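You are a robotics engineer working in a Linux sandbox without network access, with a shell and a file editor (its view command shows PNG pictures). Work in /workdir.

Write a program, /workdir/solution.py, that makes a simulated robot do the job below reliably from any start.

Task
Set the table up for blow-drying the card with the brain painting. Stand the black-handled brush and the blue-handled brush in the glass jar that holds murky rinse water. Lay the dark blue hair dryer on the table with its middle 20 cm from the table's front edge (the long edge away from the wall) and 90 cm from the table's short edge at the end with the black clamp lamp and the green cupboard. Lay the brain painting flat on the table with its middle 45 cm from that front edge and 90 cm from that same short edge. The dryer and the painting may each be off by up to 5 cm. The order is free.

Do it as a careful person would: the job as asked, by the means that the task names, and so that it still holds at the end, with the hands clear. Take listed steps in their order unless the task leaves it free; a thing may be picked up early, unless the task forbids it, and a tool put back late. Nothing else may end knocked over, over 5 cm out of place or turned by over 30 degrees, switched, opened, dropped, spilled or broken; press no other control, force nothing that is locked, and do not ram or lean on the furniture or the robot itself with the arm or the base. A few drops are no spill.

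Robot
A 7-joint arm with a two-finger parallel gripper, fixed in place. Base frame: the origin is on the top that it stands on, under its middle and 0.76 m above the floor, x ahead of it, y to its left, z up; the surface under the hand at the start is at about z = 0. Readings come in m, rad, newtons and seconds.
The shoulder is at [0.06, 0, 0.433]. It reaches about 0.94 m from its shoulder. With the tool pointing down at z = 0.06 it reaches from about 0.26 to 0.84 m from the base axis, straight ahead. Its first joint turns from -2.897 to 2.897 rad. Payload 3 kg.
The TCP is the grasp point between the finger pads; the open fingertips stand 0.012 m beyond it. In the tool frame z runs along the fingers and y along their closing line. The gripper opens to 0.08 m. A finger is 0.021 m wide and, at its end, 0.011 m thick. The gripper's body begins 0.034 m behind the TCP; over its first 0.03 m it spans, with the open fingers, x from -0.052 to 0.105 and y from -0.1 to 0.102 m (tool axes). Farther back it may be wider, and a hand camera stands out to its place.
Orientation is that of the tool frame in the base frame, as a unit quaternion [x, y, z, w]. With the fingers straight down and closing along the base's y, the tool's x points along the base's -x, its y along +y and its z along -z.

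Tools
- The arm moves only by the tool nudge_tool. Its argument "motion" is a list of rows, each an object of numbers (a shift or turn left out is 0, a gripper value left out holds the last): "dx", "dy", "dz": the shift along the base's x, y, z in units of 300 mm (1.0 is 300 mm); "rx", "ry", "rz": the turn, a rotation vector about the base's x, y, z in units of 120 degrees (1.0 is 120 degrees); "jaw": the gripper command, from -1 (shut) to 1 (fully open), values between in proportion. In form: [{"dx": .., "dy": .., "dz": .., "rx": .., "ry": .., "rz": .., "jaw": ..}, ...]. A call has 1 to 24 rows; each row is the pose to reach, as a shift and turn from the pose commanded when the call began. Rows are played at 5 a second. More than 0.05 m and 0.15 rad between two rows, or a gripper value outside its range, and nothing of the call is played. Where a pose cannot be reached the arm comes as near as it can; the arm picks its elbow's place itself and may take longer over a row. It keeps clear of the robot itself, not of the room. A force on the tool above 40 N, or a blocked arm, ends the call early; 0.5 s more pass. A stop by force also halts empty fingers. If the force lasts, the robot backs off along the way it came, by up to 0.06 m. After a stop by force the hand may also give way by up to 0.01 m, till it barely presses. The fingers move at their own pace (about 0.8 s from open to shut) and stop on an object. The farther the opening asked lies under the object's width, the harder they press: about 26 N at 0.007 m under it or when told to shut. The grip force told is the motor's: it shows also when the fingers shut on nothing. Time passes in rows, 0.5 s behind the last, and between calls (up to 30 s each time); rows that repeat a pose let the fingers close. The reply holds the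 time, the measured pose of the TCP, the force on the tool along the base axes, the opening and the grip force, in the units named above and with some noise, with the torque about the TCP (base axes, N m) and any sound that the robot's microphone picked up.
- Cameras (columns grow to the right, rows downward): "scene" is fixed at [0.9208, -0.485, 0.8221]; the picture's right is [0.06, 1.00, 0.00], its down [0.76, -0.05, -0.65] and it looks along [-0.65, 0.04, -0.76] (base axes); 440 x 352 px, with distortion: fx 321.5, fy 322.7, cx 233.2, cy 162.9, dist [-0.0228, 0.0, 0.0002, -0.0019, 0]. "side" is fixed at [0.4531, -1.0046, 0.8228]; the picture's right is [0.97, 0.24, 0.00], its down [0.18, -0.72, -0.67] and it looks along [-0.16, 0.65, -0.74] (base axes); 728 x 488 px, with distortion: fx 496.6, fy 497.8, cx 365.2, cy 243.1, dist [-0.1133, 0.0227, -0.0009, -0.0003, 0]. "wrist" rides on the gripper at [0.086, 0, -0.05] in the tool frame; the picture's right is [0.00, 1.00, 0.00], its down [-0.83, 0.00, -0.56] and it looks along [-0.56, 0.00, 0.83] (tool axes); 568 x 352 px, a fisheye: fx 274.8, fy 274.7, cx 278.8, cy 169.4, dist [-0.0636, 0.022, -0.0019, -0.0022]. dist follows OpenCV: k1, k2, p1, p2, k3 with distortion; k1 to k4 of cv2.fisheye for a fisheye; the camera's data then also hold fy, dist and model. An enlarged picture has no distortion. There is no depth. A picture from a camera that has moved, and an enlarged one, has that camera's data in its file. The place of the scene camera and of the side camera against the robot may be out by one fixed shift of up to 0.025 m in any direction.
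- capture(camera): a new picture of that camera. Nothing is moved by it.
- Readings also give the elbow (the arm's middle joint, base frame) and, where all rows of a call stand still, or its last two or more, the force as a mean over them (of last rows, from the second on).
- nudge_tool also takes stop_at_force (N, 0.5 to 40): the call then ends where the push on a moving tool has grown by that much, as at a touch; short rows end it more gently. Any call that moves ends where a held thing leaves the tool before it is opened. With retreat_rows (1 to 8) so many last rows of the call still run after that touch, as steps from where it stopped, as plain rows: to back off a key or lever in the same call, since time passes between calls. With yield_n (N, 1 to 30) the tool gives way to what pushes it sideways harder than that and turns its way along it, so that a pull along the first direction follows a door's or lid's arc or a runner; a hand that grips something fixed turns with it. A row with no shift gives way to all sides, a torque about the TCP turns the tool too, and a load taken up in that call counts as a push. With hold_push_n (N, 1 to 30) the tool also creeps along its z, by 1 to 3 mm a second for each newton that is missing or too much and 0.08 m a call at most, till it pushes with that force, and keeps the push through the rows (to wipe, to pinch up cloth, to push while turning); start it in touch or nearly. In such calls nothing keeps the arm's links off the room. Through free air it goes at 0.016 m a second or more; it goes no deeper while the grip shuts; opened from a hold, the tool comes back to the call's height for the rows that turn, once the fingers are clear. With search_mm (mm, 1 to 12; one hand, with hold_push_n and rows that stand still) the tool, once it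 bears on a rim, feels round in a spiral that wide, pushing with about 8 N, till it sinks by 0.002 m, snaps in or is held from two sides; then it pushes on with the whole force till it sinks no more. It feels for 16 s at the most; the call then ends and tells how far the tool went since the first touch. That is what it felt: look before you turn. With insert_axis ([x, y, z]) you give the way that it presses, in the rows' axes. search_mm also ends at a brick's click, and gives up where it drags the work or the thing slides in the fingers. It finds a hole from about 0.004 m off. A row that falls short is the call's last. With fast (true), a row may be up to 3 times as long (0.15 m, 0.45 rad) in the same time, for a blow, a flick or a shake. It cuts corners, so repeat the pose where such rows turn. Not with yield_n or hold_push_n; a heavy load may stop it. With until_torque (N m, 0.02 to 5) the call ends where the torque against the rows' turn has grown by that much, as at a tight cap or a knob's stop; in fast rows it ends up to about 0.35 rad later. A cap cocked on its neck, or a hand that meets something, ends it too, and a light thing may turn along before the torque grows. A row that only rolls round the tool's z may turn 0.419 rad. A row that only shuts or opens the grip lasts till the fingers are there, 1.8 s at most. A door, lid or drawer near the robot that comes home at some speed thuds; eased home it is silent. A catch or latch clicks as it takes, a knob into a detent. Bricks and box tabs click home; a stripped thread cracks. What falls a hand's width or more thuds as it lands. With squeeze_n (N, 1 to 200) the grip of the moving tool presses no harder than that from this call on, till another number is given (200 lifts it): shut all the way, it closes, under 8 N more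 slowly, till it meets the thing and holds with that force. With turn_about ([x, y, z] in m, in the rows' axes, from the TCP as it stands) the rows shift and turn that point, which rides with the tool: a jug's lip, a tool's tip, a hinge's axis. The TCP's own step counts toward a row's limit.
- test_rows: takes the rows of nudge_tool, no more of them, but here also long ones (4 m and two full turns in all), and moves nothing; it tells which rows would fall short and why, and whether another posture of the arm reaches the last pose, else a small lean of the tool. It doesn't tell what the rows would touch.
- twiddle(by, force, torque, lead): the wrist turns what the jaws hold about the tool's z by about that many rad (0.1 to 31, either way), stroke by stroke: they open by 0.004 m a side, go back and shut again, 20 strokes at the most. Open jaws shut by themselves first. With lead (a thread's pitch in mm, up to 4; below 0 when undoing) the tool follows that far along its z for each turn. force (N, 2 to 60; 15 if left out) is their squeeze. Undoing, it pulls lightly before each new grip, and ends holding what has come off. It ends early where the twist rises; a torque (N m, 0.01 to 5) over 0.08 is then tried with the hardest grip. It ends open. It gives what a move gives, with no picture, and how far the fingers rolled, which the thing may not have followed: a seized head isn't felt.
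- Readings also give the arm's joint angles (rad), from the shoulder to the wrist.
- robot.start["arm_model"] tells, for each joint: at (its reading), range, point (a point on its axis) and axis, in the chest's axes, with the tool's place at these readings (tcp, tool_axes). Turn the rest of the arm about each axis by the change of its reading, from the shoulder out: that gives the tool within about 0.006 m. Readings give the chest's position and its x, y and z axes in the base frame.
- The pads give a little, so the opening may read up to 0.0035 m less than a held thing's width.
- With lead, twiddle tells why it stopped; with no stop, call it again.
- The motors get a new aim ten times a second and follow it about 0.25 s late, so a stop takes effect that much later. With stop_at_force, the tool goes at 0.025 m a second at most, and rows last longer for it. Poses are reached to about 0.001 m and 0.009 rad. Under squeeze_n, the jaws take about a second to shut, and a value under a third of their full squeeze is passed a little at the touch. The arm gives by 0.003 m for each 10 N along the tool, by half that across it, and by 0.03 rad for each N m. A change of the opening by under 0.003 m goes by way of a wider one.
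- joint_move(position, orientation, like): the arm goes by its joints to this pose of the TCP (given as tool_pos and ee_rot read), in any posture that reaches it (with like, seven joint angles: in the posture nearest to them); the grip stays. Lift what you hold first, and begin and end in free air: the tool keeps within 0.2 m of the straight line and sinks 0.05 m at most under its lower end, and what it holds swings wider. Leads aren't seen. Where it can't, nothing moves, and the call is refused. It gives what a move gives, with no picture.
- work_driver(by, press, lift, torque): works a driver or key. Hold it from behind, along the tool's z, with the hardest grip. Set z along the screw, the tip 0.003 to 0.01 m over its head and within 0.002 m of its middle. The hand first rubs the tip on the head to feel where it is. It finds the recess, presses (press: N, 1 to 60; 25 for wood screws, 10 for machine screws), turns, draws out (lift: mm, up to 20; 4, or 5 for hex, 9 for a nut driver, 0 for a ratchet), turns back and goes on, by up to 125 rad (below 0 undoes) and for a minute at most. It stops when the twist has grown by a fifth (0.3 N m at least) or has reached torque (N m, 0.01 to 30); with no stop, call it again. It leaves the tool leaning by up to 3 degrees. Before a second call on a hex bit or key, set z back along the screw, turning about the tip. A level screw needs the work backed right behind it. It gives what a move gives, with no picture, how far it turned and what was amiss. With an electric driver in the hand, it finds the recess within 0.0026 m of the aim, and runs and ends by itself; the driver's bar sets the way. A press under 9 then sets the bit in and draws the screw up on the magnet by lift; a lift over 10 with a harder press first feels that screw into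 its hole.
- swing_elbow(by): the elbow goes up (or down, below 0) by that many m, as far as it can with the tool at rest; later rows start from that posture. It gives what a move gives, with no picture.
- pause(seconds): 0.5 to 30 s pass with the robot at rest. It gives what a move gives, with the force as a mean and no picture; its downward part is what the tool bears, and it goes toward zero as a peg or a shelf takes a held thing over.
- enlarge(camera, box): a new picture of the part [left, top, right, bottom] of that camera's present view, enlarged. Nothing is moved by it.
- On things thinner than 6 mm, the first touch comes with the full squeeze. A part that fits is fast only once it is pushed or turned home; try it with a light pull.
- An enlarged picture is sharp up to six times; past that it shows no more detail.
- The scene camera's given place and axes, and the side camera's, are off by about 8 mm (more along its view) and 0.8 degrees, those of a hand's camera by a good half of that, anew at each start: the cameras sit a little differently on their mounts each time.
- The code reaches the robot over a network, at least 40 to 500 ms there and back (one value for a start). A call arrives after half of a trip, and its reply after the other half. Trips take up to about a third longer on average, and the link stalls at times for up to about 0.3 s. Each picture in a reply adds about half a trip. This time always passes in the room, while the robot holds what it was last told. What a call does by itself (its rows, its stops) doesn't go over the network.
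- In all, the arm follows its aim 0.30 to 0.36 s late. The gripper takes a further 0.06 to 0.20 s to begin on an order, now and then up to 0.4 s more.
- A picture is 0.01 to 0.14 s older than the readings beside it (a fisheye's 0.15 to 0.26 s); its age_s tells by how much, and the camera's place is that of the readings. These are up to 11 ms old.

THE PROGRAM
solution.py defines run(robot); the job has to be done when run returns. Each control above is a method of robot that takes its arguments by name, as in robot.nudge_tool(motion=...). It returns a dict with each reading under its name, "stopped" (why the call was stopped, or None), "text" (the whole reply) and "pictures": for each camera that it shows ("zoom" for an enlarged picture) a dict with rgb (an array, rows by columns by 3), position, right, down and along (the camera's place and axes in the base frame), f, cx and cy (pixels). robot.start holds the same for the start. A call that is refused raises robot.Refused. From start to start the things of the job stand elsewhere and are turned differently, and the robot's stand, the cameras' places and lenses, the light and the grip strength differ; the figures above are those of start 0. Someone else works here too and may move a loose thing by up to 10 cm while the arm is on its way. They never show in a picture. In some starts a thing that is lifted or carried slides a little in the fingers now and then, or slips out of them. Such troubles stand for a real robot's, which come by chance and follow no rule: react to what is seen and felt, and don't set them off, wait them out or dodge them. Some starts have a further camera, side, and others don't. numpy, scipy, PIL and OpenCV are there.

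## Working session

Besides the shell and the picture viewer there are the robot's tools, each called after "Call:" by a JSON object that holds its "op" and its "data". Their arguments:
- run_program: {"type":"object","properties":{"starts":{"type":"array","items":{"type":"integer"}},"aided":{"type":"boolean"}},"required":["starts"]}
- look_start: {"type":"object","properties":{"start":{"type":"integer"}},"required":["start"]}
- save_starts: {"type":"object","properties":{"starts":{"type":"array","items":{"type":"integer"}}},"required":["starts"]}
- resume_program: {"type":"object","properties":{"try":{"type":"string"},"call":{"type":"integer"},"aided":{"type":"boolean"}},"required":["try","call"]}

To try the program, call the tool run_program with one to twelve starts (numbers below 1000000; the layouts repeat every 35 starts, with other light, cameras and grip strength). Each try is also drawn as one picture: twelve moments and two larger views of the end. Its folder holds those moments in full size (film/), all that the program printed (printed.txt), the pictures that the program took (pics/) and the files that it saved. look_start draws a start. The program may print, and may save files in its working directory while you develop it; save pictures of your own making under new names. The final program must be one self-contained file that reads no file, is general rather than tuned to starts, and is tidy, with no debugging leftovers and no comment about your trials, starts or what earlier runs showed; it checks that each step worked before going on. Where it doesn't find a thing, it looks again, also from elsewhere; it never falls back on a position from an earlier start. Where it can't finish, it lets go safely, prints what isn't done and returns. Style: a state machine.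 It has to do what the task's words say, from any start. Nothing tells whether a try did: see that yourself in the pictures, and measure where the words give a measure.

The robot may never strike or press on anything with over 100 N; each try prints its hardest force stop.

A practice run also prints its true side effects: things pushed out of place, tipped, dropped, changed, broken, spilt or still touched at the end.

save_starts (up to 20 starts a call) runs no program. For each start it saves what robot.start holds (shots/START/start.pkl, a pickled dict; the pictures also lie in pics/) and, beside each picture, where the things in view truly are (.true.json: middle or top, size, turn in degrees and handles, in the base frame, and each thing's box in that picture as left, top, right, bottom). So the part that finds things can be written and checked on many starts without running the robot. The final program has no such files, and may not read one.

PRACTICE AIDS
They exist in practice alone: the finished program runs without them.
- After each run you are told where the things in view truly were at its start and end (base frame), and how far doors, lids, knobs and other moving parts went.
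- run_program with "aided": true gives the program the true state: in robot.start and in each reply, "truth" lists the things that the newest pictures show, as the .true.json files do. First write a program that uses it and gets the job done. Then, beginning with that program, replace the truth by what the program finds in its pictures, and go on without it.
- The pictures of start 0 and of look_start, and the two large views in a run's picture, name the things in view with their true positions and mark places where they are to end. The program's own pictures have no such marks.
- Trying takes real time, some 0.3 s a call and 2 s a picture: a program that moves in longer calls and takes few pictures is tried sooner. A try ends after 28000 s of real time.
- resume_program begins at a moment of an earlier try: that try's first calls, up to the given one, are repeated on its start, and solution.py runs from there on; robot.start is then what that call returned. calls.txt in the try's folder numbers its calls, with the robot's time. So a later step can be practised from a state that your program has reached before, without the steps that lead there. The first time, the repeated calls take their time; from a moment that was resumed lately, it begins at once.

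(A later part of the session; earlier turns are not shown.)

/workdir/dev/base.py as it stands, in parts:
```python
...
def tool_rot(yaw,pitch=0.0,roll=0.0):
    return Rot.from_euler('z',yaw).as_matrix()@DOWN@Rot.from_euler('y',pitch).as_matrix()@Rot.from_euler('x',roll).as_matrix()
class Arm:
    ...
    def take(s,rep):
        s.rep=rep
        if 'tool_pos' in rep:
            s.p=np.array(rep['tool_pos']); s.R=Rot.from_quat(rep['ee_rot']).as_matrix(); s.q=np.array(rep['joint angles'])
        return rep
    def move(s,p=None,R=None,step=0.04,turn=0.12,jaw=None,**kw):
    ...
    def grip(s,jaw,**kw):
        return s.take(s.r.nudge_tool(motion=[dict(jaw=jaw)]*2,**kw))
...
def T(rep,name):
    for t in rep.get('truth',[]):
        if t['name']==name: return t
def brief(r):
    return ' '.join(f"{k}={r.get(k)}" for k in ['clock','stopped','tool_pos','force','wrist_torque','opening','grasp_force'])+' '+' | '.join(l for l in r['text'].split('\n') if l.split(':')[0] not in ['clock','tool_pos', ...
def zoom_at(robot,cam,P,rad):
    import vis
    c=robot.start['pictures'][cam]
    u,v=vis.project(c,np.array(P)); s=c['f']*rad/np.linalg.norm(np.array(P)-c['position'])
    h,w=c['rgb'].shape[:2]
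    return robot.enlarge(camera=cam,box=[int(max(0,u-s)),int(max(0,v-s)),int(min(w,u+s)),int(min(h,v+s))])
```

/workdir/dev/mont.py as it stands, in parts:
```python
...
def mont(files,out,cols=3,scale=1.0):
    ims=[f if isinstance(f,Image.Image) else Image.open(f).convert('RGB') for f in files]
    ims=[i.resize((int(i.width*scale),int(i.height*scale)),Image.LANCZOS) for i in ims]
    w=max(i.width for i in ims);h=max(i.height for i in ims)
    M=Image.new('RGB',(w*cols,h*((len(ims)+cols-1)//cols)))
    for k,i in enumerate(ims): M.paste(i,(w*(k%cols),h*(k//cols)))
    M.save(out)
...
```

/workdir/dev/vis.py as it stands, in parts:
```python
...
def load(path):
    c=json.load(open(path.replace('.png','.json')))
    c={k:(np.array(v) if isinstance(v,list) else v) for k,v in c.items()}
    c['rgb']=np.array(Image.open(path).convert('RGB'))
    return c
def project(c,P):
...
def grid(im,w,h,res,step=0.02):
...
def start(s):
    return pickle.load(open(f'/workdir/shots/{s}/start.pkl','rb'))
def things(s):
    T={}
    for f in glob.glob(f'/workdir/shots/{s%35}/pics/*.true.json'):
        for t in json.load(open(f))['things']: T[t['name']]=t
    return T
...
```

View /tmp/a.png

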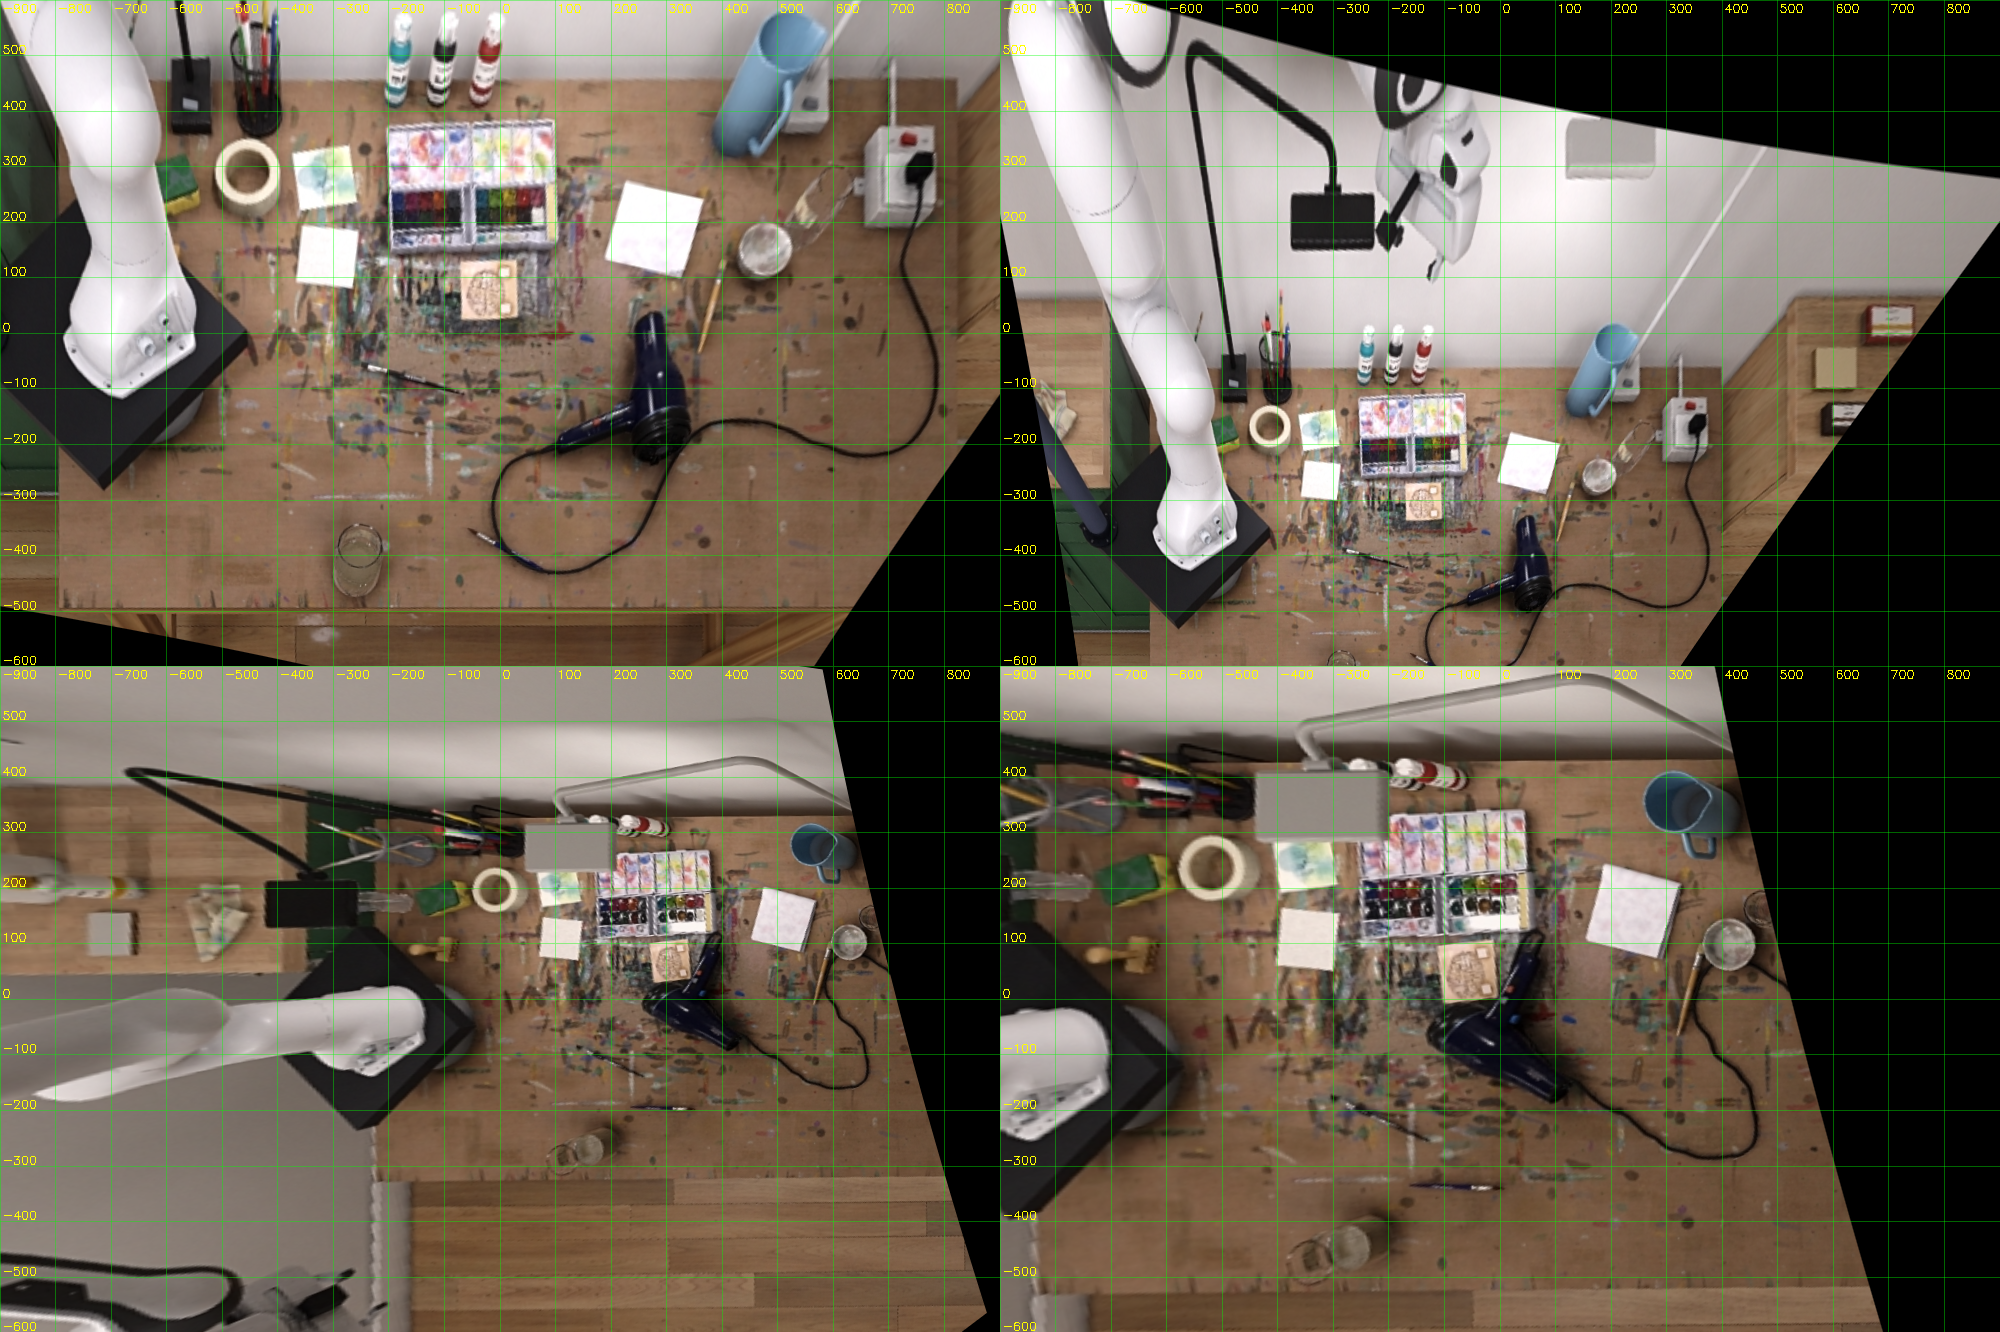

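View /workdir/shots/13/pics/000_side.png

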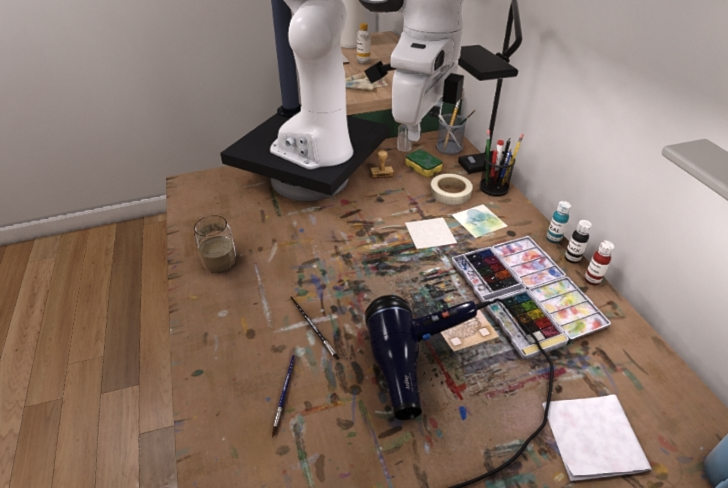

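```bash
cd /workdir; cat > dev/kin.py <<'E'
import numpy as np
from scipy.spatial.transform import Rotation as Rot
class Kinematics:
    def __init__(self, start):
        model = start["arm_model"]
        chest, axes = np.array(start["chest position"]), np.array(start["chest axes"])
        self.zero = np.array(model["at"])
        self.low, self.high = np.array(model["range"]).T
        self.points = chest + np.array(model["point"]) @ axes
        self.axes = np.array(model["axis"]) @ axes
        self.axes /= np.linalg.norm(self.axes,axis=1)[:,None]
        self.tcp = chest + np.array(model["tcp"]) @ axes
        self.tool = Rot.from_matrix((np.array(model["tool_axes"]) @ axes).T).as_matrix()

    def forward(self, q):
        rot, shift = np.tile(np.eye(3), (len(q), 1, 1)), np.zeros((len(q), 3))
        points, axes = [], []
        for point, axis, angle in zip(self.points, self.axes, (q - self.zero).T):
            points.append(rot @ point + shift)
            axes.append(rot @ axis)
            rot = rot @ Rot.from_rotvec(angle[:, None] * axis).as_matrix()
            shift = points[-1] - rot @ point
        return rot @ self.tcp + shift, rot @ self.tool, np.stack(points, 1), np.stack(axes, 1)

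    def solve(self, pos, rot, seed, margin=0.12, steps=40):
        q = np.clip(seed, self.low + margin, self.high - margin)
        for _ in range(steps):
            at, facing, points, axes = self.forward(q)
            error = np.hstack([pos - at, 0.3 * Rot.from_matrix(rot @ facing.transpose(0, 2, 1)).as_rotvec()])
            jac = np.concatenate([np.cross(axes, at[:, None] - points), 0.3 * axes], 2)
            for _ in range(2):
                step = (jac @ np.linalg.solve(jac.transpose(0, 2, 1) @ jac + 3e-4 * np.eye(6), error[..., None]))[..., 0]
                jac = jac * ~((q <= self.low + margin) & (step < 0) | (q >= self.high - margin) & (step > 0))[..., None]
            step *= np.minimum(1, 0.4 / np.abs(step).max(1, keepdims=True).clip(1e-9))
            q = np.clip(q + step, self.low + margin, self.high - margin)
        return q, np.linalg.norm(error, axis=1) < 0.002
    def seeds(self,pos,rot,swing=0.0):
        az=np.arctan2(pos[:,1],pos[:,0]-0.06)
        yaw=np.arctan2(-rot[:,0,1],rot[:,1,1])
        q=np.tile([0,0.4,0,1.8,0,0.8,0],(len(pos),1)).astype(float)
        q[:,0]=az-0.8*swing; q[:,2]=swing
        mid=(self.low[6]+self.high[6])/2
        q[:,6]=(az-yaw-mid+np.pi)%(2*np.pi)-np.pi+mid
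        return q
E
cd dev; python3 - <<'E'
from vis import *; from kin import *; from base import *
import time
S=start(0); K=Kinematics(S)
print(K.forward(np.array([[-0.944, 1.016, 0.325, 0.894, -0.258, 1.855, 0.049],[-1.358, 0.086, 0.276, 2.344, -0.042, 0.719, -0.148]]))[0])
np.set_printoptions(precision=2,suppress=True,linewidth=150)
print(K.forward(np.array([[0,0,0,1.57,0,0,0.]]))[2])
for s in range(35):
    d=things(s)['hair dryer']; y=np.radians(d['yaw']); c=np.array(d['centre'][:2]+[0])
    ex=np.array([np.cos(y),np.sin(y),0]); ey=np.array([-np.sin(y),np.cos(y),0])
    g=c+ex*-0.03+ey*0.072+Z*0.045
    R=tool_rot(y)
    q,ok=K.solve(g[None],R[None],K.seeds(g[None],R[None]))
    print(s,ok,q, np.hypot(g[0]-0.06,g[1]).round(3))
E
```

```text
[[ 0.52366667 -0.46769586  0.27318016]
 [ 0.2989608  -0.44989259  0.29786902]]
[[[0.06 0.   0.43]
  [0.06 0.   0.43]
  [0.06 0.   0.75]
  [0.14 0.   0.75]
  [0.53 0.   0.83]
  [0.53 0.   0.83]
  [0.63 0.   0.92]]]
0 [ True] [[-0.89  0.79  0.    2.05 -0.    0.29 -2.04]] 0.562
1 [ True] [[-0.87  0.99  0.    1.61  0.    0.54 -3.2 ]] 0.666
2 [ True] [[ 1.15  0.61  0.    2.68  0.   -0.15  0.31]] 0.359
3 [False] [[-0.84  1.61  0.    0.31 -0.    1.16  1.43]] 0.847
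4 [False] [[-0.43  1.61 -0.98  0.74  1.16  1.14  1.96]] 0.79
5 [False] [[-1.24  1.61  1.03  0.8  -1.24  1.13 -3.53]] 0.799
6 [ True] [[-0.82  0.99  0.    1.6  -0.    0.55 -1.64]] 0.668
7 [False] [[-1.02  1.61  0.    0.34 -0.    1.15 -1.88]] 0.82
8 [ True] [[-0.96  0.93  0.    1.73 -0.    0.48 -1.55]] 0.64
9 [ True] [[-0.85  1.07  0.    1.44 -0.    0.63 -2.59]] 0.698
10 [ True] [[-0.7   1.26  0.    1.06 -0.    0.82  1.59]] 0.752
11 [ True] [[-0.68  1.1   0.    1.38  0.    0.67  1.48]] 0.709
12 [ True] [[-0.69  0.92  0.    1.76 -0.    0.46 -0.24]] 0.633
13 [ True] [[-0.87  0.98  0.    1.63 -0.    0.53 -3.02]] 0.663
14 [ True] [[-0.88  1.48  0.    0.63 -0.    1.03 -3.13]] 0.782
15 [ True] [[-0.92  1.21  0.    1.16 -0.    0.78 -2.62]] 0.741
16 [ True] [[ 0.59  0.73  0.    2.22  0.    0.19 -1.94]] 0.513
17 [False] [[-0.99  1.61  0.    0.34 -0.    1.15 -1.81]] 0.823
18 [ True] [[-0.69  1.04  0.    1.5  -0.    0.6  -0.05]] 0.688
19 [ True] [[0.91 1.   0.   1.57 0.   0.56 1.61]] 0.673
20 [False] [[-1.04  1.61  0.    0.3  -0.    1.16 -1.79]] 0.857
21 [ True] [[ 1.29  0.61  0.    2.73  0.   -0.2   0.62]] 0.34
22 [ True] [[-0.75  1.02  0.    1.55 -0.    0.58 -1.34]] 0.679
23 [False] [[-0.7   1.61  0.    0.31 -0.    1.16  1.66]] 0.854
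24 [False] [[-0.71  1.61  0.    0.33 -0.    1.15  1.7 ]] 0.835
25 [ True] [[-0.91  1.26  0.    1.06 -0.    0.83 -3.2 ]] 0.752
26 [ True] [[ 0.71  0.93  0.    1.73 -0.    0.48 -0.67]] 0.642
27 [ True] [[-0.83  1.46  0.    0.67 -0.    1.01 -3.06]] 0.78
28 [ True] [[-0.88  1.23  0.    1.11 -0.    0.8  -3.01]] 0.746
29 [ True] [[-0.64  1.06  0.    1.45 -0.    0.63  0.2 ]] 0.697
30 [ True] [[-0.87  1.02  0.    1.54 -0.    0.58 -1.69]] 0.68
31 [ True] [[-0.69  1.19  0.    1.2  -0.    0.76 -0.05]] 0.736
32 [ True] [[-0.97  1.06  0.    1.46 -0.    0.62 -2.09]] 0.695
33 [ True] [[-0.94  0.97  0.    1.64 -0.    0.53 -2.4 ]] 0.66
34 [ True] [[-0.76  1.15  0.    1.28 -0.    0.72 -1.55]] 0.724
```

```bash
cd /workdir/dev; python3 - <<'E'
from vis import *; from kin import *; from base import *
S=start(0); K=Kinematics(S)
np.set_printoptions(precision=2,suppress=True,linewidth=150)
for s in [3,4,5,7,17,20,23,24]:
    d=things(s)['hair dryer']; y=np.radians(d['yaw']); c=np.array(d['centre'][:2]+[0])
    ex=np.array([np.cos(y),np.sin(y),0]); ey=np.array([-np.sin(y),np.cos(y),0])
    g=c+ex*-0.03+ey*0.072+Z*0.045
    for mg in [0.03,0.1]:
      out=[]
      for roll in sorted(range(-45,46,5),key=abs):
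       for sw in [0,0.8,-0.8]:
        R=tool_rot(y,0,np.radians(roll))
        gg=g-0.003*R[:,2]
        q,ok=K.solve(gg[None],R[None],K.seeds(gg[None],R[None],sw),margin=mg,steps=60)
        if ok[0]: out.append((roll,sw,q[0]))
      print(s,mg,out[:2])
E
```

```text
3 0.03 [(-25, 0, array([-0.86,  1.59,  0.05,  0.58,  0.04,  0.55,  1.37])), (-25, 0.8, array([-0.97,  1.62,  0.35,  0.56, -0.38,  0.57,  1.49]))]
3 0.1 [(-25, 0, array([-0.86,  1.59,  0.05,  0.58,  0.04,  0.55,  1.37])), (-25, 0.8, array([-0.97,  1.62,  0.35,  0.56, -0.38,  0.57,  1.49]))]
4 0.03 [(-5, 0, array([-0.46,  1.61, -0.92,  0.68,  1.02,  1.06,  2.05])), (-5, 0.8, array([-0.46,  1.61, -0.92,  0.68,  1.02,  1.06,  2.05]))]
4 0.1 [(-10, 0, array([-0.32,  1.63, -1.05,  0.86,  1.18,  0.98,  1.98])), (-10, 0.8, array([-0.32,  1.63, -1.05,  0.86,  1.18,  0.98,  1.98]))]
5 0.03 [(-10, 0, array([-1.  ,  1.5 ,  0.49,  0.69, -0.76,  0.95, -3.62])), (-10, 0.8, array([-1.  ,  1.5 ,  0.49,  0.69, -0.76,  0.95, -3.62]))]
5 0.1 [(-10, 0, array([-1.13,  1.63,  0.94,  0.66, -1.26,  1.08, -3.55])), (-10, 0.8, array([-1.13,  1.63,  0.94,  0.66, -1.26,  1.08, -3.55]))]
7 0.03 [(15, 0, array([-1.06,  1.47,  0.05,  0.71,  0.06,  0.71, -1.95])), (15, 0.8, array([-1.2 ,  1.51,  0.38,  0.7 , -0.38,  0.73, -1.82]))]
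7 0.1 [(15, 0, array([-1.06,  1.47,  0.05,  0.71,  0.06,  0.71, -1.95])), (15, 0.8, array([-1.2 ,  1.51,  0.38,  0.7 , -0.38,  0.73, -1.82]))]
17 0.03 [(15, 0, array([-1.01,  1.5 ,  0.04,  0.67,  0.04,  0.72, -1.87])), (15, 0.8, array([-1.15,  1.53,  0.37,  0.65, -0.39,  0.75, -1.74]))]
17 0.1 [(15, 0, array([-1.01,  1.5 ,  0.04,  0.67,  0.04,  0.72, -1.87])), (15, 0.8, array([-1.15,  1.53,  0.37,  0.65, -0.39,  0.75, -1.74]))]
20 0.03 [(35, 0, array([-1.11,  1.6 ,  0.17,  0.64,  0.07,  0.32, -1.98])), (35, 0.8, array([-1.21,  1.64,  0.42,  0.62, -0.36,  0.34, -1.81]))]
20 0.1 [(35, 0, array([-1.11,  1.6 ,  0.17,  0.64,  0.07,  0.32, -1.98])), (35, 0.8, array([-1.19,  1.63,  0.37,  0.63, -0.27,  0.33, -1.84]))]
23 0.03 [(-30, 0, array([-0.68,  1.61, -0.05,  0.58, -0.03,  0.43,  1.71])), (-30, 0.8, array([-0.78,  1.64,  0.23,  0.54, -0.44,  0.47,  1.84]))]
23 0.1 [(-30, 0, array([-0.68,  1.61, -0.05,  0.58, -0.03,  0.43,  1.71])), (-30, 0.8, array([-0.77,  1.63,  0.19,  0.55, -0.38,  0.46,  1.82]))]
24 0.03 [(-20, 0, array([-0.69,  1.52, -0.03,  0.66, -0.03,  0.61,  1.74])), (-20, 0.8, array([-0.82,  1.55,  0.28,  0.64, -0.46,  0.65,  1.87]))]
24 0.1 [(-20, 0, array([-0.69,  1.52, -0.03,  0.66, -0.03,  0.61,  1.74])), (-20, 0.8, array([-0.82,  1.55,  0.27,  0.64, -0.45,  0.65,  1.87]))]
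```

```bash
cd /workdir; cat > solution.py <<'E'
import sys; sys.path.insert(0,'/workdir/dev')
from base import *
def run(robot):
    a=Arm(robot)
    c=robot.start['pictures']['side']
    p=np.array([0.38,-0.58,0.33])
    v=p+np.array([0,0,0.05])-c['position']; v/=np.linalg.norm(v)
    out=[]
    # tool z perpendicular to the view ray
    h=np.cross(v,Z); h/=np.linalg.norm(h); up=np.cross(h,v)
    zt=-up
    for k,(x,jaw) in enumerate([(-h,1),(-v,1),(-v,-1),(h,1)]):
        R=np.stack([x,np.cross(zt,x),zt],1)
        r=a.move(p,R); a.grip(jaw); r=a.move(p,R); print(brief(r))
        z=zoom_at(robot,'side',p-zt*0.07,0.15)
        out.append((a.p,a.R,z['pictures']['zoom']))
        w=robot.capture(camera='wrist')
    pickle.dump(out,open('hand.pkl','wb'))
E
```

```text
(no output)
```

Call:
{"op": "run_program", "data": {"starts": [0]}}

```text
start 0: the program ran to its end; ended at 25 s after 20 calls; force stops 0; side effects: none; picture: runs/005_start0/film.png
truly, at the start (base frame, m): flat brush middle [0.368, -0.552, 0.004], turned -45.0 degrees; rinse water jar middle [0.14, -0.453, 0.053], turned -116.0 degrees; round brush middle [0.255, -0.674, 0.004], turned 161.0 degrees; hair dryer middle [0.492, -0.438, 0.046], turned 66.0 degrees; work table front strip top [0.265, -0.654, 0.0], turned -45.0 degrees; brain painting middle [0.553, -0.32, 0.001]; paint-stained table middle top [0.438, -0.368, 0.0], turned -45.0 degrees
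truly, at the end (base frame, m): flat brush middle [0.368, -0.552, 0.004], turned -45.0 degrees; rinse water jar middle [0.14, -0.453, 0.053], turned -116.0 degrees; round brush middle [0.255, -0.674, 0.004], turned 161.0 degrees; hair dryer middle [0.492, -0.438, 0.046], turned 66.0 degrees; work table front strip top [0.265, -0.654, 0.0], turned -45.0 degrees; brain painting middle [0.553, -0.32, 0.001]; cool shot button middle [0.493, -0.404, 0.031], slid to -0.0 (shut 0.0, open 0.004); dryer speed switch middle [0.526, -0.393, 0.045], slid to -0.0 (shut 0.0, open 0.016); dryer heat switch middle [0.545, -0.397, 0.041], slid to 0.016 (shut 0.0, open 0.016); dryer filter lid middle [0.472, -0.306, 0.047], turned to -0.0 degrees (shut 0.0, open 110.0)
truly, parts that move: cool shot button slides from 0 (shut) to 4 (open) mm: -0 at the start, -0 to -0 on the way, -0 at the end; dryer speed switch slides from 0 (shut) to 16 (open) mm: -0 at the start, -0 to -0 on the way, -0 at the end; dryer heat switch slides from 0 (shut) to 16 (open) mm: 16 at the start, 16 to 16 on the way, 16 at the end; dryer filter lid turns from 0 (shut) to 110 (open) degrees: -0 at the start, -0 to -0 on the way, -0 at the end
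clock=5.6 stopped=None tool_pos=[0.3804, -0.5799, 0.3302] force=[-0.5, 0.1, -0.5] wrist_torque=[0.02, 0.01, 0.02] opening=0.0799 grasp_force=0.1 
clock=12.3 stopped=None tool_pos=[0.3796, -0.5802, 0.3295] force=[0.0, 0.4, 0.3] wrist_torque=[0.02, -0.03, 0.04] opening=0.0799 grasp_force=0.1 
clock=17.2 stopped=None tool_pos=[0.3803, -0.5791, 0.3297] force=[-0.1, -0.1, -0.4] wrist_torque=[-0.01, 0.02, 0.03] opening=0.0 grasp_force=20.1 
clock=24.6 stopped=None tool_pos=[0.3797, -0.5798, 0.3299] force=[-0.8, -0.4, 0.1] wrist_torque=[0.01, 0.02, -0.02] opening=0.0802 grasp_force=0.1
```

```bash
cd /workdir/dev; python3 - <<'E'
from vis import *; from mont import mont
out=pickle.load(open('../runs/005_start0/hand.pkl','rb'))
ims=[]
for (p,R,c),ax in zip(out,[0,1,1,0]):
    res=0.0004;w=0.28;h=0.28
    xs=(np.arange(int(w/res))+0.5)*res-w/2; ys=h/2-(np.arange(int(h/res))+0.5)*res
    X,Y=np.meshgrid(xs,ys)
    P=p+X[...,None]*R[:,ax]-(Y[...,None]+0.1)*R[:,2]
    u,v=project(c,P)
    ims.append(Image.fromarray(grid(cv2.remap(c['rgb'],u.astype('f4'),v.astype('f4'),1),w,h,res)))
import glob
ims+= [Image.open(f) for f in sorted(glob.glob('../runs/005_start0/pics/*wrist.png'))[2:4]]
mont(ims,'/tmp/a.png',3)
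E
```

```text
(no output)
```

View /tmp/a.png

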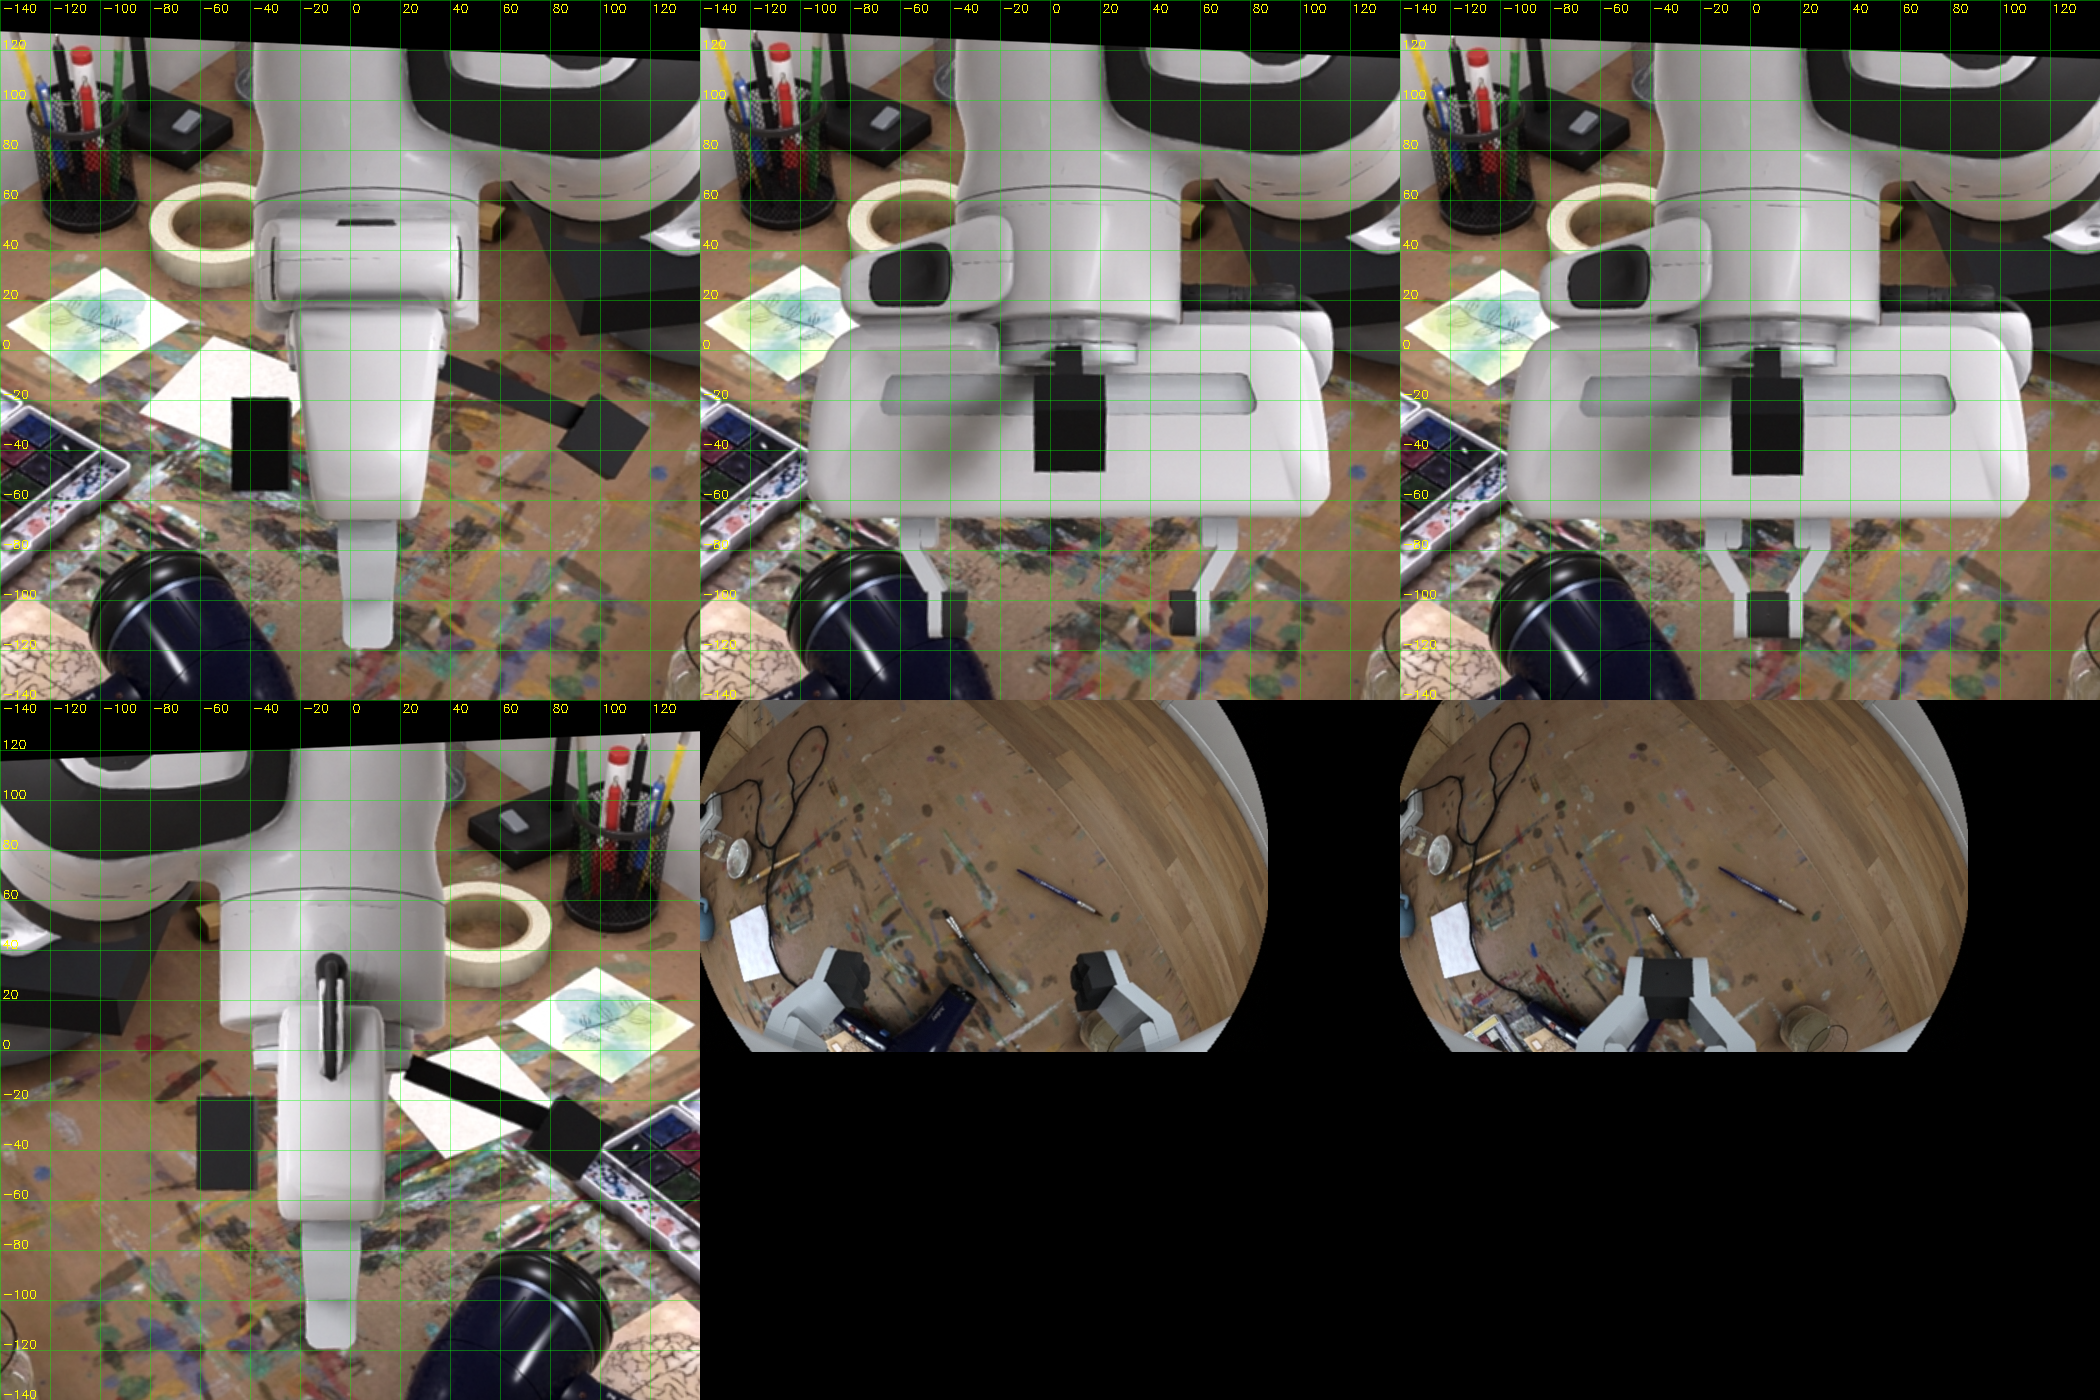

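```bash
cd /workdir; cat > dev/plan.py <<'E'
from base import *; from kin import *
import itertools
def box_points(lo,hi,step=0.012):
    ax=[np.linspace(a,b,max(2,int(np.ceil((b-a)/step))+1)) for a,b in zip(lo,hi)]
    P=np.stack(np.meshgrid(*ax,indexing='ij'),-1).reshape(-1,3)
    return P[(np.isclose(P,lo)|np.isclose(P,hi)).any(1)]
BODY=np.vstack([box_points((-.02,-.103,-.06),(.02,.103,-.034),0.015),box_points((-.028,-.1,-.12),(.028,.1,-.075),0.03),
   box_points((-.054,-.03,-.083),(-.03,.03,-.047),0.02),box_points((.08,-.014,-.08),(.11,.014,-.052),0.03),box_points((-.045,-.045,-.23),(.045,.045,-.12),0.045)])
def fingers(op):
    f=np.vstack([box_points((-.009,0,-.006),(.009,.013,.012),0.02),box_points((-.0105,.012,-.034),(.0105,.025,-.02),0.03)])+[0,op/2,0]
    return np.vstack([f,f*[1,-1,1]])
BX=np.array([-.117,-.08,-.05,-.03,-.01,.01,.03,.08,.105,.117]); BR=np.array([.022,.0245,.027,.031,.037,.042,.044,.046,.044,.03])
def dryer_dist(L):
    # L: points in dryer frame, origin on barrel axis
    x=np.clip(L[...,0],BX[0],BX[-1]); r=np.hypot(L[...,1],L[...,2])-np.interp(x,BX,BR); e=np.abs(L[...,0]-x)
    d=np.where(e>0,np.hypot(e,np.maximum(r,0)),r)
    a=np.array([.044,-.03,-.004]); b=np.array([.064,-.145,-.03])
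    t=np.clip((L-a)@(b-a)/((b-a)@(b-a)),0,1)
    return np.minimum(d,np.linalg.norm(L-a-t[...,None]*(b-a),axis=-1)-0.02)
def rz(a): return Rot.from_euler('z',a).as_matrix()
class Table:
    def __init__(s,rep):
        st=T(rep,'work table front strip'); s.yaw=np.radians(st['yaw']); s.R=rz(s.yaw)
        s.o=np.array(st['top'])-s.R@[0.8,0.125,0]
    def pt(s,u,v,z=0): return s.o+s.R@[u,v,z]
    def loc(s,P): return (P-s.o)@s.R
def arm_points(K,q):
    at,R,pts,axes=K.forward(q)
    chain=np.stack([pts[:,1],pts[:,3],pts[:,5],pts[:,6],at-0.1*R[:,:,2]],1)
    t=np.linspace(0,1,6)[1:,None]
    return np.concatenate([chain[:,i,None]*(1-t)+chain[:,i+1,None]*t for i in range(4)],1)
def lamp_clear(tab,P):
    L=tab.loc(P); out=[]
    for lo,hi in [((.2,.645,.4),(.57,1,.62)),((.885,.735,.42),(1.4,1,.7))]:
        out.append(np.linalg.norm(np.maximum(np.maximum(lo-L,L-hi),0),axis=-1))
    return np.min(out,0).min(-1)-0.08
def ik(K,tab,P,R):
    best=np.zeros((len(P),7)); cost=np.full(len(P),np.inf)
    for sw in [0,0.7,-0.7]:
        q,ok=K.solve(P,R,K.seeds(P,R,sw),margin=0.08)
        room=np.minimum(q-K.low,K.high-q)
        c=0.3*np.abs(q[:,2])+2*np.maximum(0.3-room,0).sum(1)+2*np.maximum(0.8-q[:,3],0)
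        c=np.where(ok&(lamp_clear(tab,arm_points(K,q))>0.03),c,np.inf)
        b=c<cost; best[b]=q[b]; cost[b]=c[b]
    return best,cost
def dryer_frame(d):
    y=np.radians(d['yaw']); R=rz(y)
    return np.array(d['centre'][:2]+[0.0445])+R@[0,0.071,0],R
def dryer_grasps(K,tab,o,Rd):
    C=[]
    for side,pitch,roll in itertools.product([0,1],[0,8,15],range(-35,36,5)):
        R=Rd@rz(np.pi*side)@Rot.from_euler('x',np.radians(roll)).as_matrix()@tool_rot(0,np.radians(-pitch if side else pitch))
        C.append((side,pitch,roll,o+Rd@[-0.033,0,0]-0.001*R[:,2],R))
    P=np.array([c[3] for c in C]); R=np.array([c[4] for c in C])
    W=P[:,None]+BODY@R.transpose(0,2,1); F=P[:,None]+fingers(0.08)@R.transpose(0,2,1)
    clear=dryer_dist((W-o)@Rd).min(1); low=np.minimum(W[...,2].min(1),F[...,2].min(1))
    q,cost=ik(K,tab,P,R)
    cost=cost+np.array([abs(c[2])/30-c[1]/60 for c in C])+np.where((clear>-0.001)&(low>0.004),0,np.inf)
    return [(cost[i],C[i],q[i],clear[i],low[i]) for i in np.argsort(cost) if np.isfinite(cost[i])]
def quat(R): return [float(v) for v in Rot.from_matrix(R).as_quat()]
def jm(a,p,R,q):
    return a.take(a.r.joint_move(position=[float(v) for v in p],orientation=quat(R),like=[float(v) for v in q]))
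E
cd dev; python3 - <<'E'
from vis import *; from plan import *
np.set_printoptions(precision=2,suppress=True,linewidth=150)
K=Kinematics(start(0))
for s in [0,1,3,4,5,7,20,21,23,24,27]:
    t=things(s); tab=Table(dict(truth=list(t.values())))
    G=dryer_grasps(K,tab,*dryer_frame(t['hair dryer']))
    for side in [0,1]:
        for g in [g for g in G if g[1][0]==side][:1]: print(s,'%.2f'%g[0],g[1][:3],g[2],'%.3f %.3f'%g[3:])
E
```

```text
(no output)
```

```bash
cd /workdir/dev; python3 - <<'E'
from vis import *; from plan import *
np.set_printoptions(precision=4,suppress=True,linewidth=150)
for side,pitch in [(0,0),(0,8),(1,0),(1,8),(1,15),(1,-8)]:
    R=rz(np.pi*side)@tool_rot(0,np.radians(-pitch if side else pitch))
    W=np.array([-0.033,0,0.001])+BODY@R.T; d=dryer_dist(W); print(side,pitch,R[:,2],d.min(),BODY[d.argmin()])
E
```

```text
0 0 [ 0.  0. -1.] -0.0010999999999999968 [-0.02   0.    -0.034]
0 8 [-0.1392  0.     -0.9903] -0.005498659383856325 [-0.02   0.    -0.034]
1 0 [ 0.  0. -1.] -0.0010999999999999968 [ 0.02   0.    -0.034]
1 8 [-0.1392  0.     -0.9903] -0.00601361312846492 [ 0.11  -0.014 -0.052]
1 15 [-0.2588  0.     -0.9659] -0.018743720352744627 [ 0.11  -0.014 -0.052]
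1 -8 [ 0.1392 -0.     -0.9903] 0.002830533573757947 [ 0.02   0.    -0.034]
```

```bash
cd /workdir/dev; sed -i 's/np.radians(-pitch if side else pitch)/np.radians(pitch if side else -pitch)/' plan.py; python3 - <<'E'
from vis import *; from plan import *
np.set_printoptions(precision=2,suppress=True,linewidth=150)
K=Kinematics(start(0))
for s in [0,1,3,4,5,7,20,21,23,24,27]:
    t=things(s); tab=Table(dict(truth=list(t.values())))
    G=dryer_grasps(K,tab,*dryer_frame(t['hair dryer']))
    for side in [0,1]:
        for g in [g for g in G if g[1][0]==side][:1]: print(s,'%.2f'%g[0],g[1][:3],g[2],'%.3f %.3f'%g[3:])
E
```

```text
0 -0.21 (0, 15, 0) [-1.06  0.83  0.13  1.94  0.25  0.53 -2.35] 0.003 0.032
0 -0.21 (1, 15, 0) [-1.06  0.83  0.13  1.94  0.25  0.53  0.8 ] 0.003 0.032
1 -0.25 (0, 15, 0) [-0.87  1.11 -0.    1.3  -0.01  0.99 -3.18] 0.003 0.032
1 -0.25 (1, 15, 0) [-0.87  1.11 -0.    1.29 -0.01  0.99 -0.04] 0.003 0.032
3 1.10 (0, 15, 30) [-0.71  1.53 -0.25  0.77 -0.11  0.34  1.78] 0.003 0.007
3 1.07 (1, 15, -30) [-0.83  1.52 -0.02  0.74 -0.51  0.38 -1.2 ] 0.003 0.007
4 0.46 (1, 8, -15) [-0.69  1.43 -0.14  0.78 -0.19  0.87 -0.64] 0.003 0.019
5 0.89 (0, 8, 30) [-0.78  1.42  0.07  0.81 -0.79  0.83 -3.28] 0.003 0.007
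5 0.87 (1, 8, -30) [-0.75  1.42  0.01  0.81 -0.72  0.81 -0.16] 0.003 0.007
7 0.72 (0, 8, -25) [-1.02  1.43 -0.05  0.83  0.59  0.58 -2.36] 0.003 0.011
7 0.73 (1, 8, 25) [-1.02  1.43 -0.05  0.83  0.59  0.58  0.78] 0.003 0.011
21 0.23 (0, 8, 0) [ 1.49  0.66 -0.11  2.78  0.07 -0.4   0.68] 0.003 0.032
21 0.16 (1, 15, 10) [ 1.52  0.61 -0.25  2.5  -1.95  0.16 -0.56] 0.003 0.023
23 2.06 (0, 8, 35) [-0.49  1.65 -0.49  0.63  0.29  0.35  1.83] 0.003 0.004
23 1.77 (1, 8, -35) [-0.69  1.6  -0.03  0.61 -0.49  0.37 -1.01] 0.003 0.004
24 1.19 (0, 8, 25) [-0.48  1.54 -0.44  0.75  0.28  0.51  1.8 ] 0.003 0.011
24 0.92 (1, 8, -30) [-0.71  1.46 -0.    0.84 -0.55  0.39 -0.94] 0.003 0.007
```

```bash
cd /workdir; python3 - <<'E'
s=open('dev/plan.py').read()
a=s.index('def dryer_grasps'); b=s.index('def quat')
s=s[:a]+'''def dryer_grasps(K,tab,o,Rd):
    C=[]
    for side,pitch,roll in itertools.product([0,1],[-8,0,8,15],range(-35,36,5)):
        R=Rd@rz(np.pi*side)@Rot.from_euler('x',np.radians(roll)).as_matrix()@tool_rot(0,np.radians(pitch if side else -pitch))
        C.append([side,pitch,roll,o+Rd@[-0.033,0,0],R])
    P=np.array([c[3] for c in C]); R=np.array([c[4] for c in C])
    W=P[:,None]+BODY@R.transpose(0,2,1)
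    back=0.001-dryer_dist((W-o)@Rd).min(1)
    P=P-back[:,None]*R[:,:,2]
    for c,p in zip(C,P): c[3]=p
    W=P[:,None]+BODY@R.transpose(0,2,1); F=P[:,None]+fingers(0.08)@R.transpose(0,2,1)
    low=np.minimum(W[...,2].min(1),F[...,2].min(1))
    q,cost=ik(K,tab,P,R)
    cost=cost+np.array([abs(c[2])/20-c[1]/60 for c in C])+np.where((back<0.007)&(low>0.003),0,np.inf)
    return [(cost[i],C[i],q[i],back[i],low[i]) for i in np.argsort(cost) if np.isfinite(cost[i])]
'''+s[b:]
open('dev/plan.py','w').write(s)
E
cat > solution.py <<'E'
import sys; sys.path.insert(0,'/workdir/dev')
from plan import *
def wrap(a): return (a+np.pi)%(2*np.pi)-np.pi
def run(robot):
    np.set_printoptions(precision=3,suppress=True,linewidth=150)
    a=Arm(robot); K=Kinematics(robot.start); tab=Table(robot.start)
    def show(tag):
        z=robot.capture(camera='side')
        print(tag,T(z,'hair dryer'),T(z,'brain painting'))
        return z
    a.move(tab.pt(0.75,0.35,0.35))
    o,Rd=dryer_frame(T(robot.start,'hair dryer'))
    yaw=wrap(np.arctan2(Rd[1,0],Rd[0,0])-tab.yaw)
    turn=-wrap(yaw-np.radians(81))
    best=None
    for g in dryer_grasps(K,tab,o,Rd)[:30]:
        cost,(side,pitch,roll,p,R),q,back,low=g
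        if not K.low[6]+0.2<q[6]-turn-0.3<K.high[6]-0.2: continue
        break
    print(side,pitch,roll,q,back,low,'turn',turn)
    t=time.time()
    pre=p-0.07*R[:,2]
    r=jm(a,pre+Z*0.1,R,q); print(brief(r),a.q)
    r=a.move(pre,R);r=a.move(pre,R); print(brief(r),a.q)
    r=a.move(p,R,step=0.01,stop_at_force=5); print(brief(r),a.q)
    r=a.grip(-1); print(brief(r))
    show('grip')
    r=a.move(p+Z*0.09,R,step=0.015); print(brief(r),a.q)
    show('lifted')
    Rg=rz(turn)@Rd
    og=tab.pt(0.9,0.2,0.0445)+Rg@[0,0.071,0]
    pg=og+rz(turn)@(p-o); 
    for f in [0.33,0.66,1]:
        r=a.move((p+(pg-p)*f)+Z*0.09,rz(turn*f)@R,step=0.02,turn=0.08); print(brief(r),a.q)
        show('carry')
    r=a.move(pg,rz(turn)@R,step=0.01,stop_at_force=8); print(brief(r),a.q)
    a.grip(1)
    r=a.move(a.p-0.1*a.R[:,2],step=0.02); print(brief(r))
    r=a.move(a.p+0.1*Z)
    z=show('placed')
    c=T(z,'brain painting') or T(robot.start,'brain painting')
    c=np.array(c['centre'])*[1,1,0]; goal=tab.pt(0.9,0.45)
    R=tool_rot(tab.yaw+np.radians(45)); 
    q,_=ik(K,tab,(c+Z*0.15)[None],R[None])
    r=jm(a,c+Z*0.15,R,q[0]); print(brief(r),a.q)
    a.move(c+Z*0.04,R);a.move(c+Z*0.03,R)
    r=a.move(c+Z*0.005,R,step=0.003,stop_at_force=3); print(brief(r),a.q)
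    zoom_at(robot,'side',a.p,0.15)
    r=a.move(goal+Z*a.p[2],R,step=0.008,hold_push_n=5); print(brief(r),a.q)
    zoom_at(robot,'side',a.p,0.15)
    a.move(a.p+Z*0.03,step=0.01);a.move(a.p+Z*0.2)
    show('end')
    print('goal',goal,tab.pt(0.9,0.2))
E
```

```text
(no output)
```

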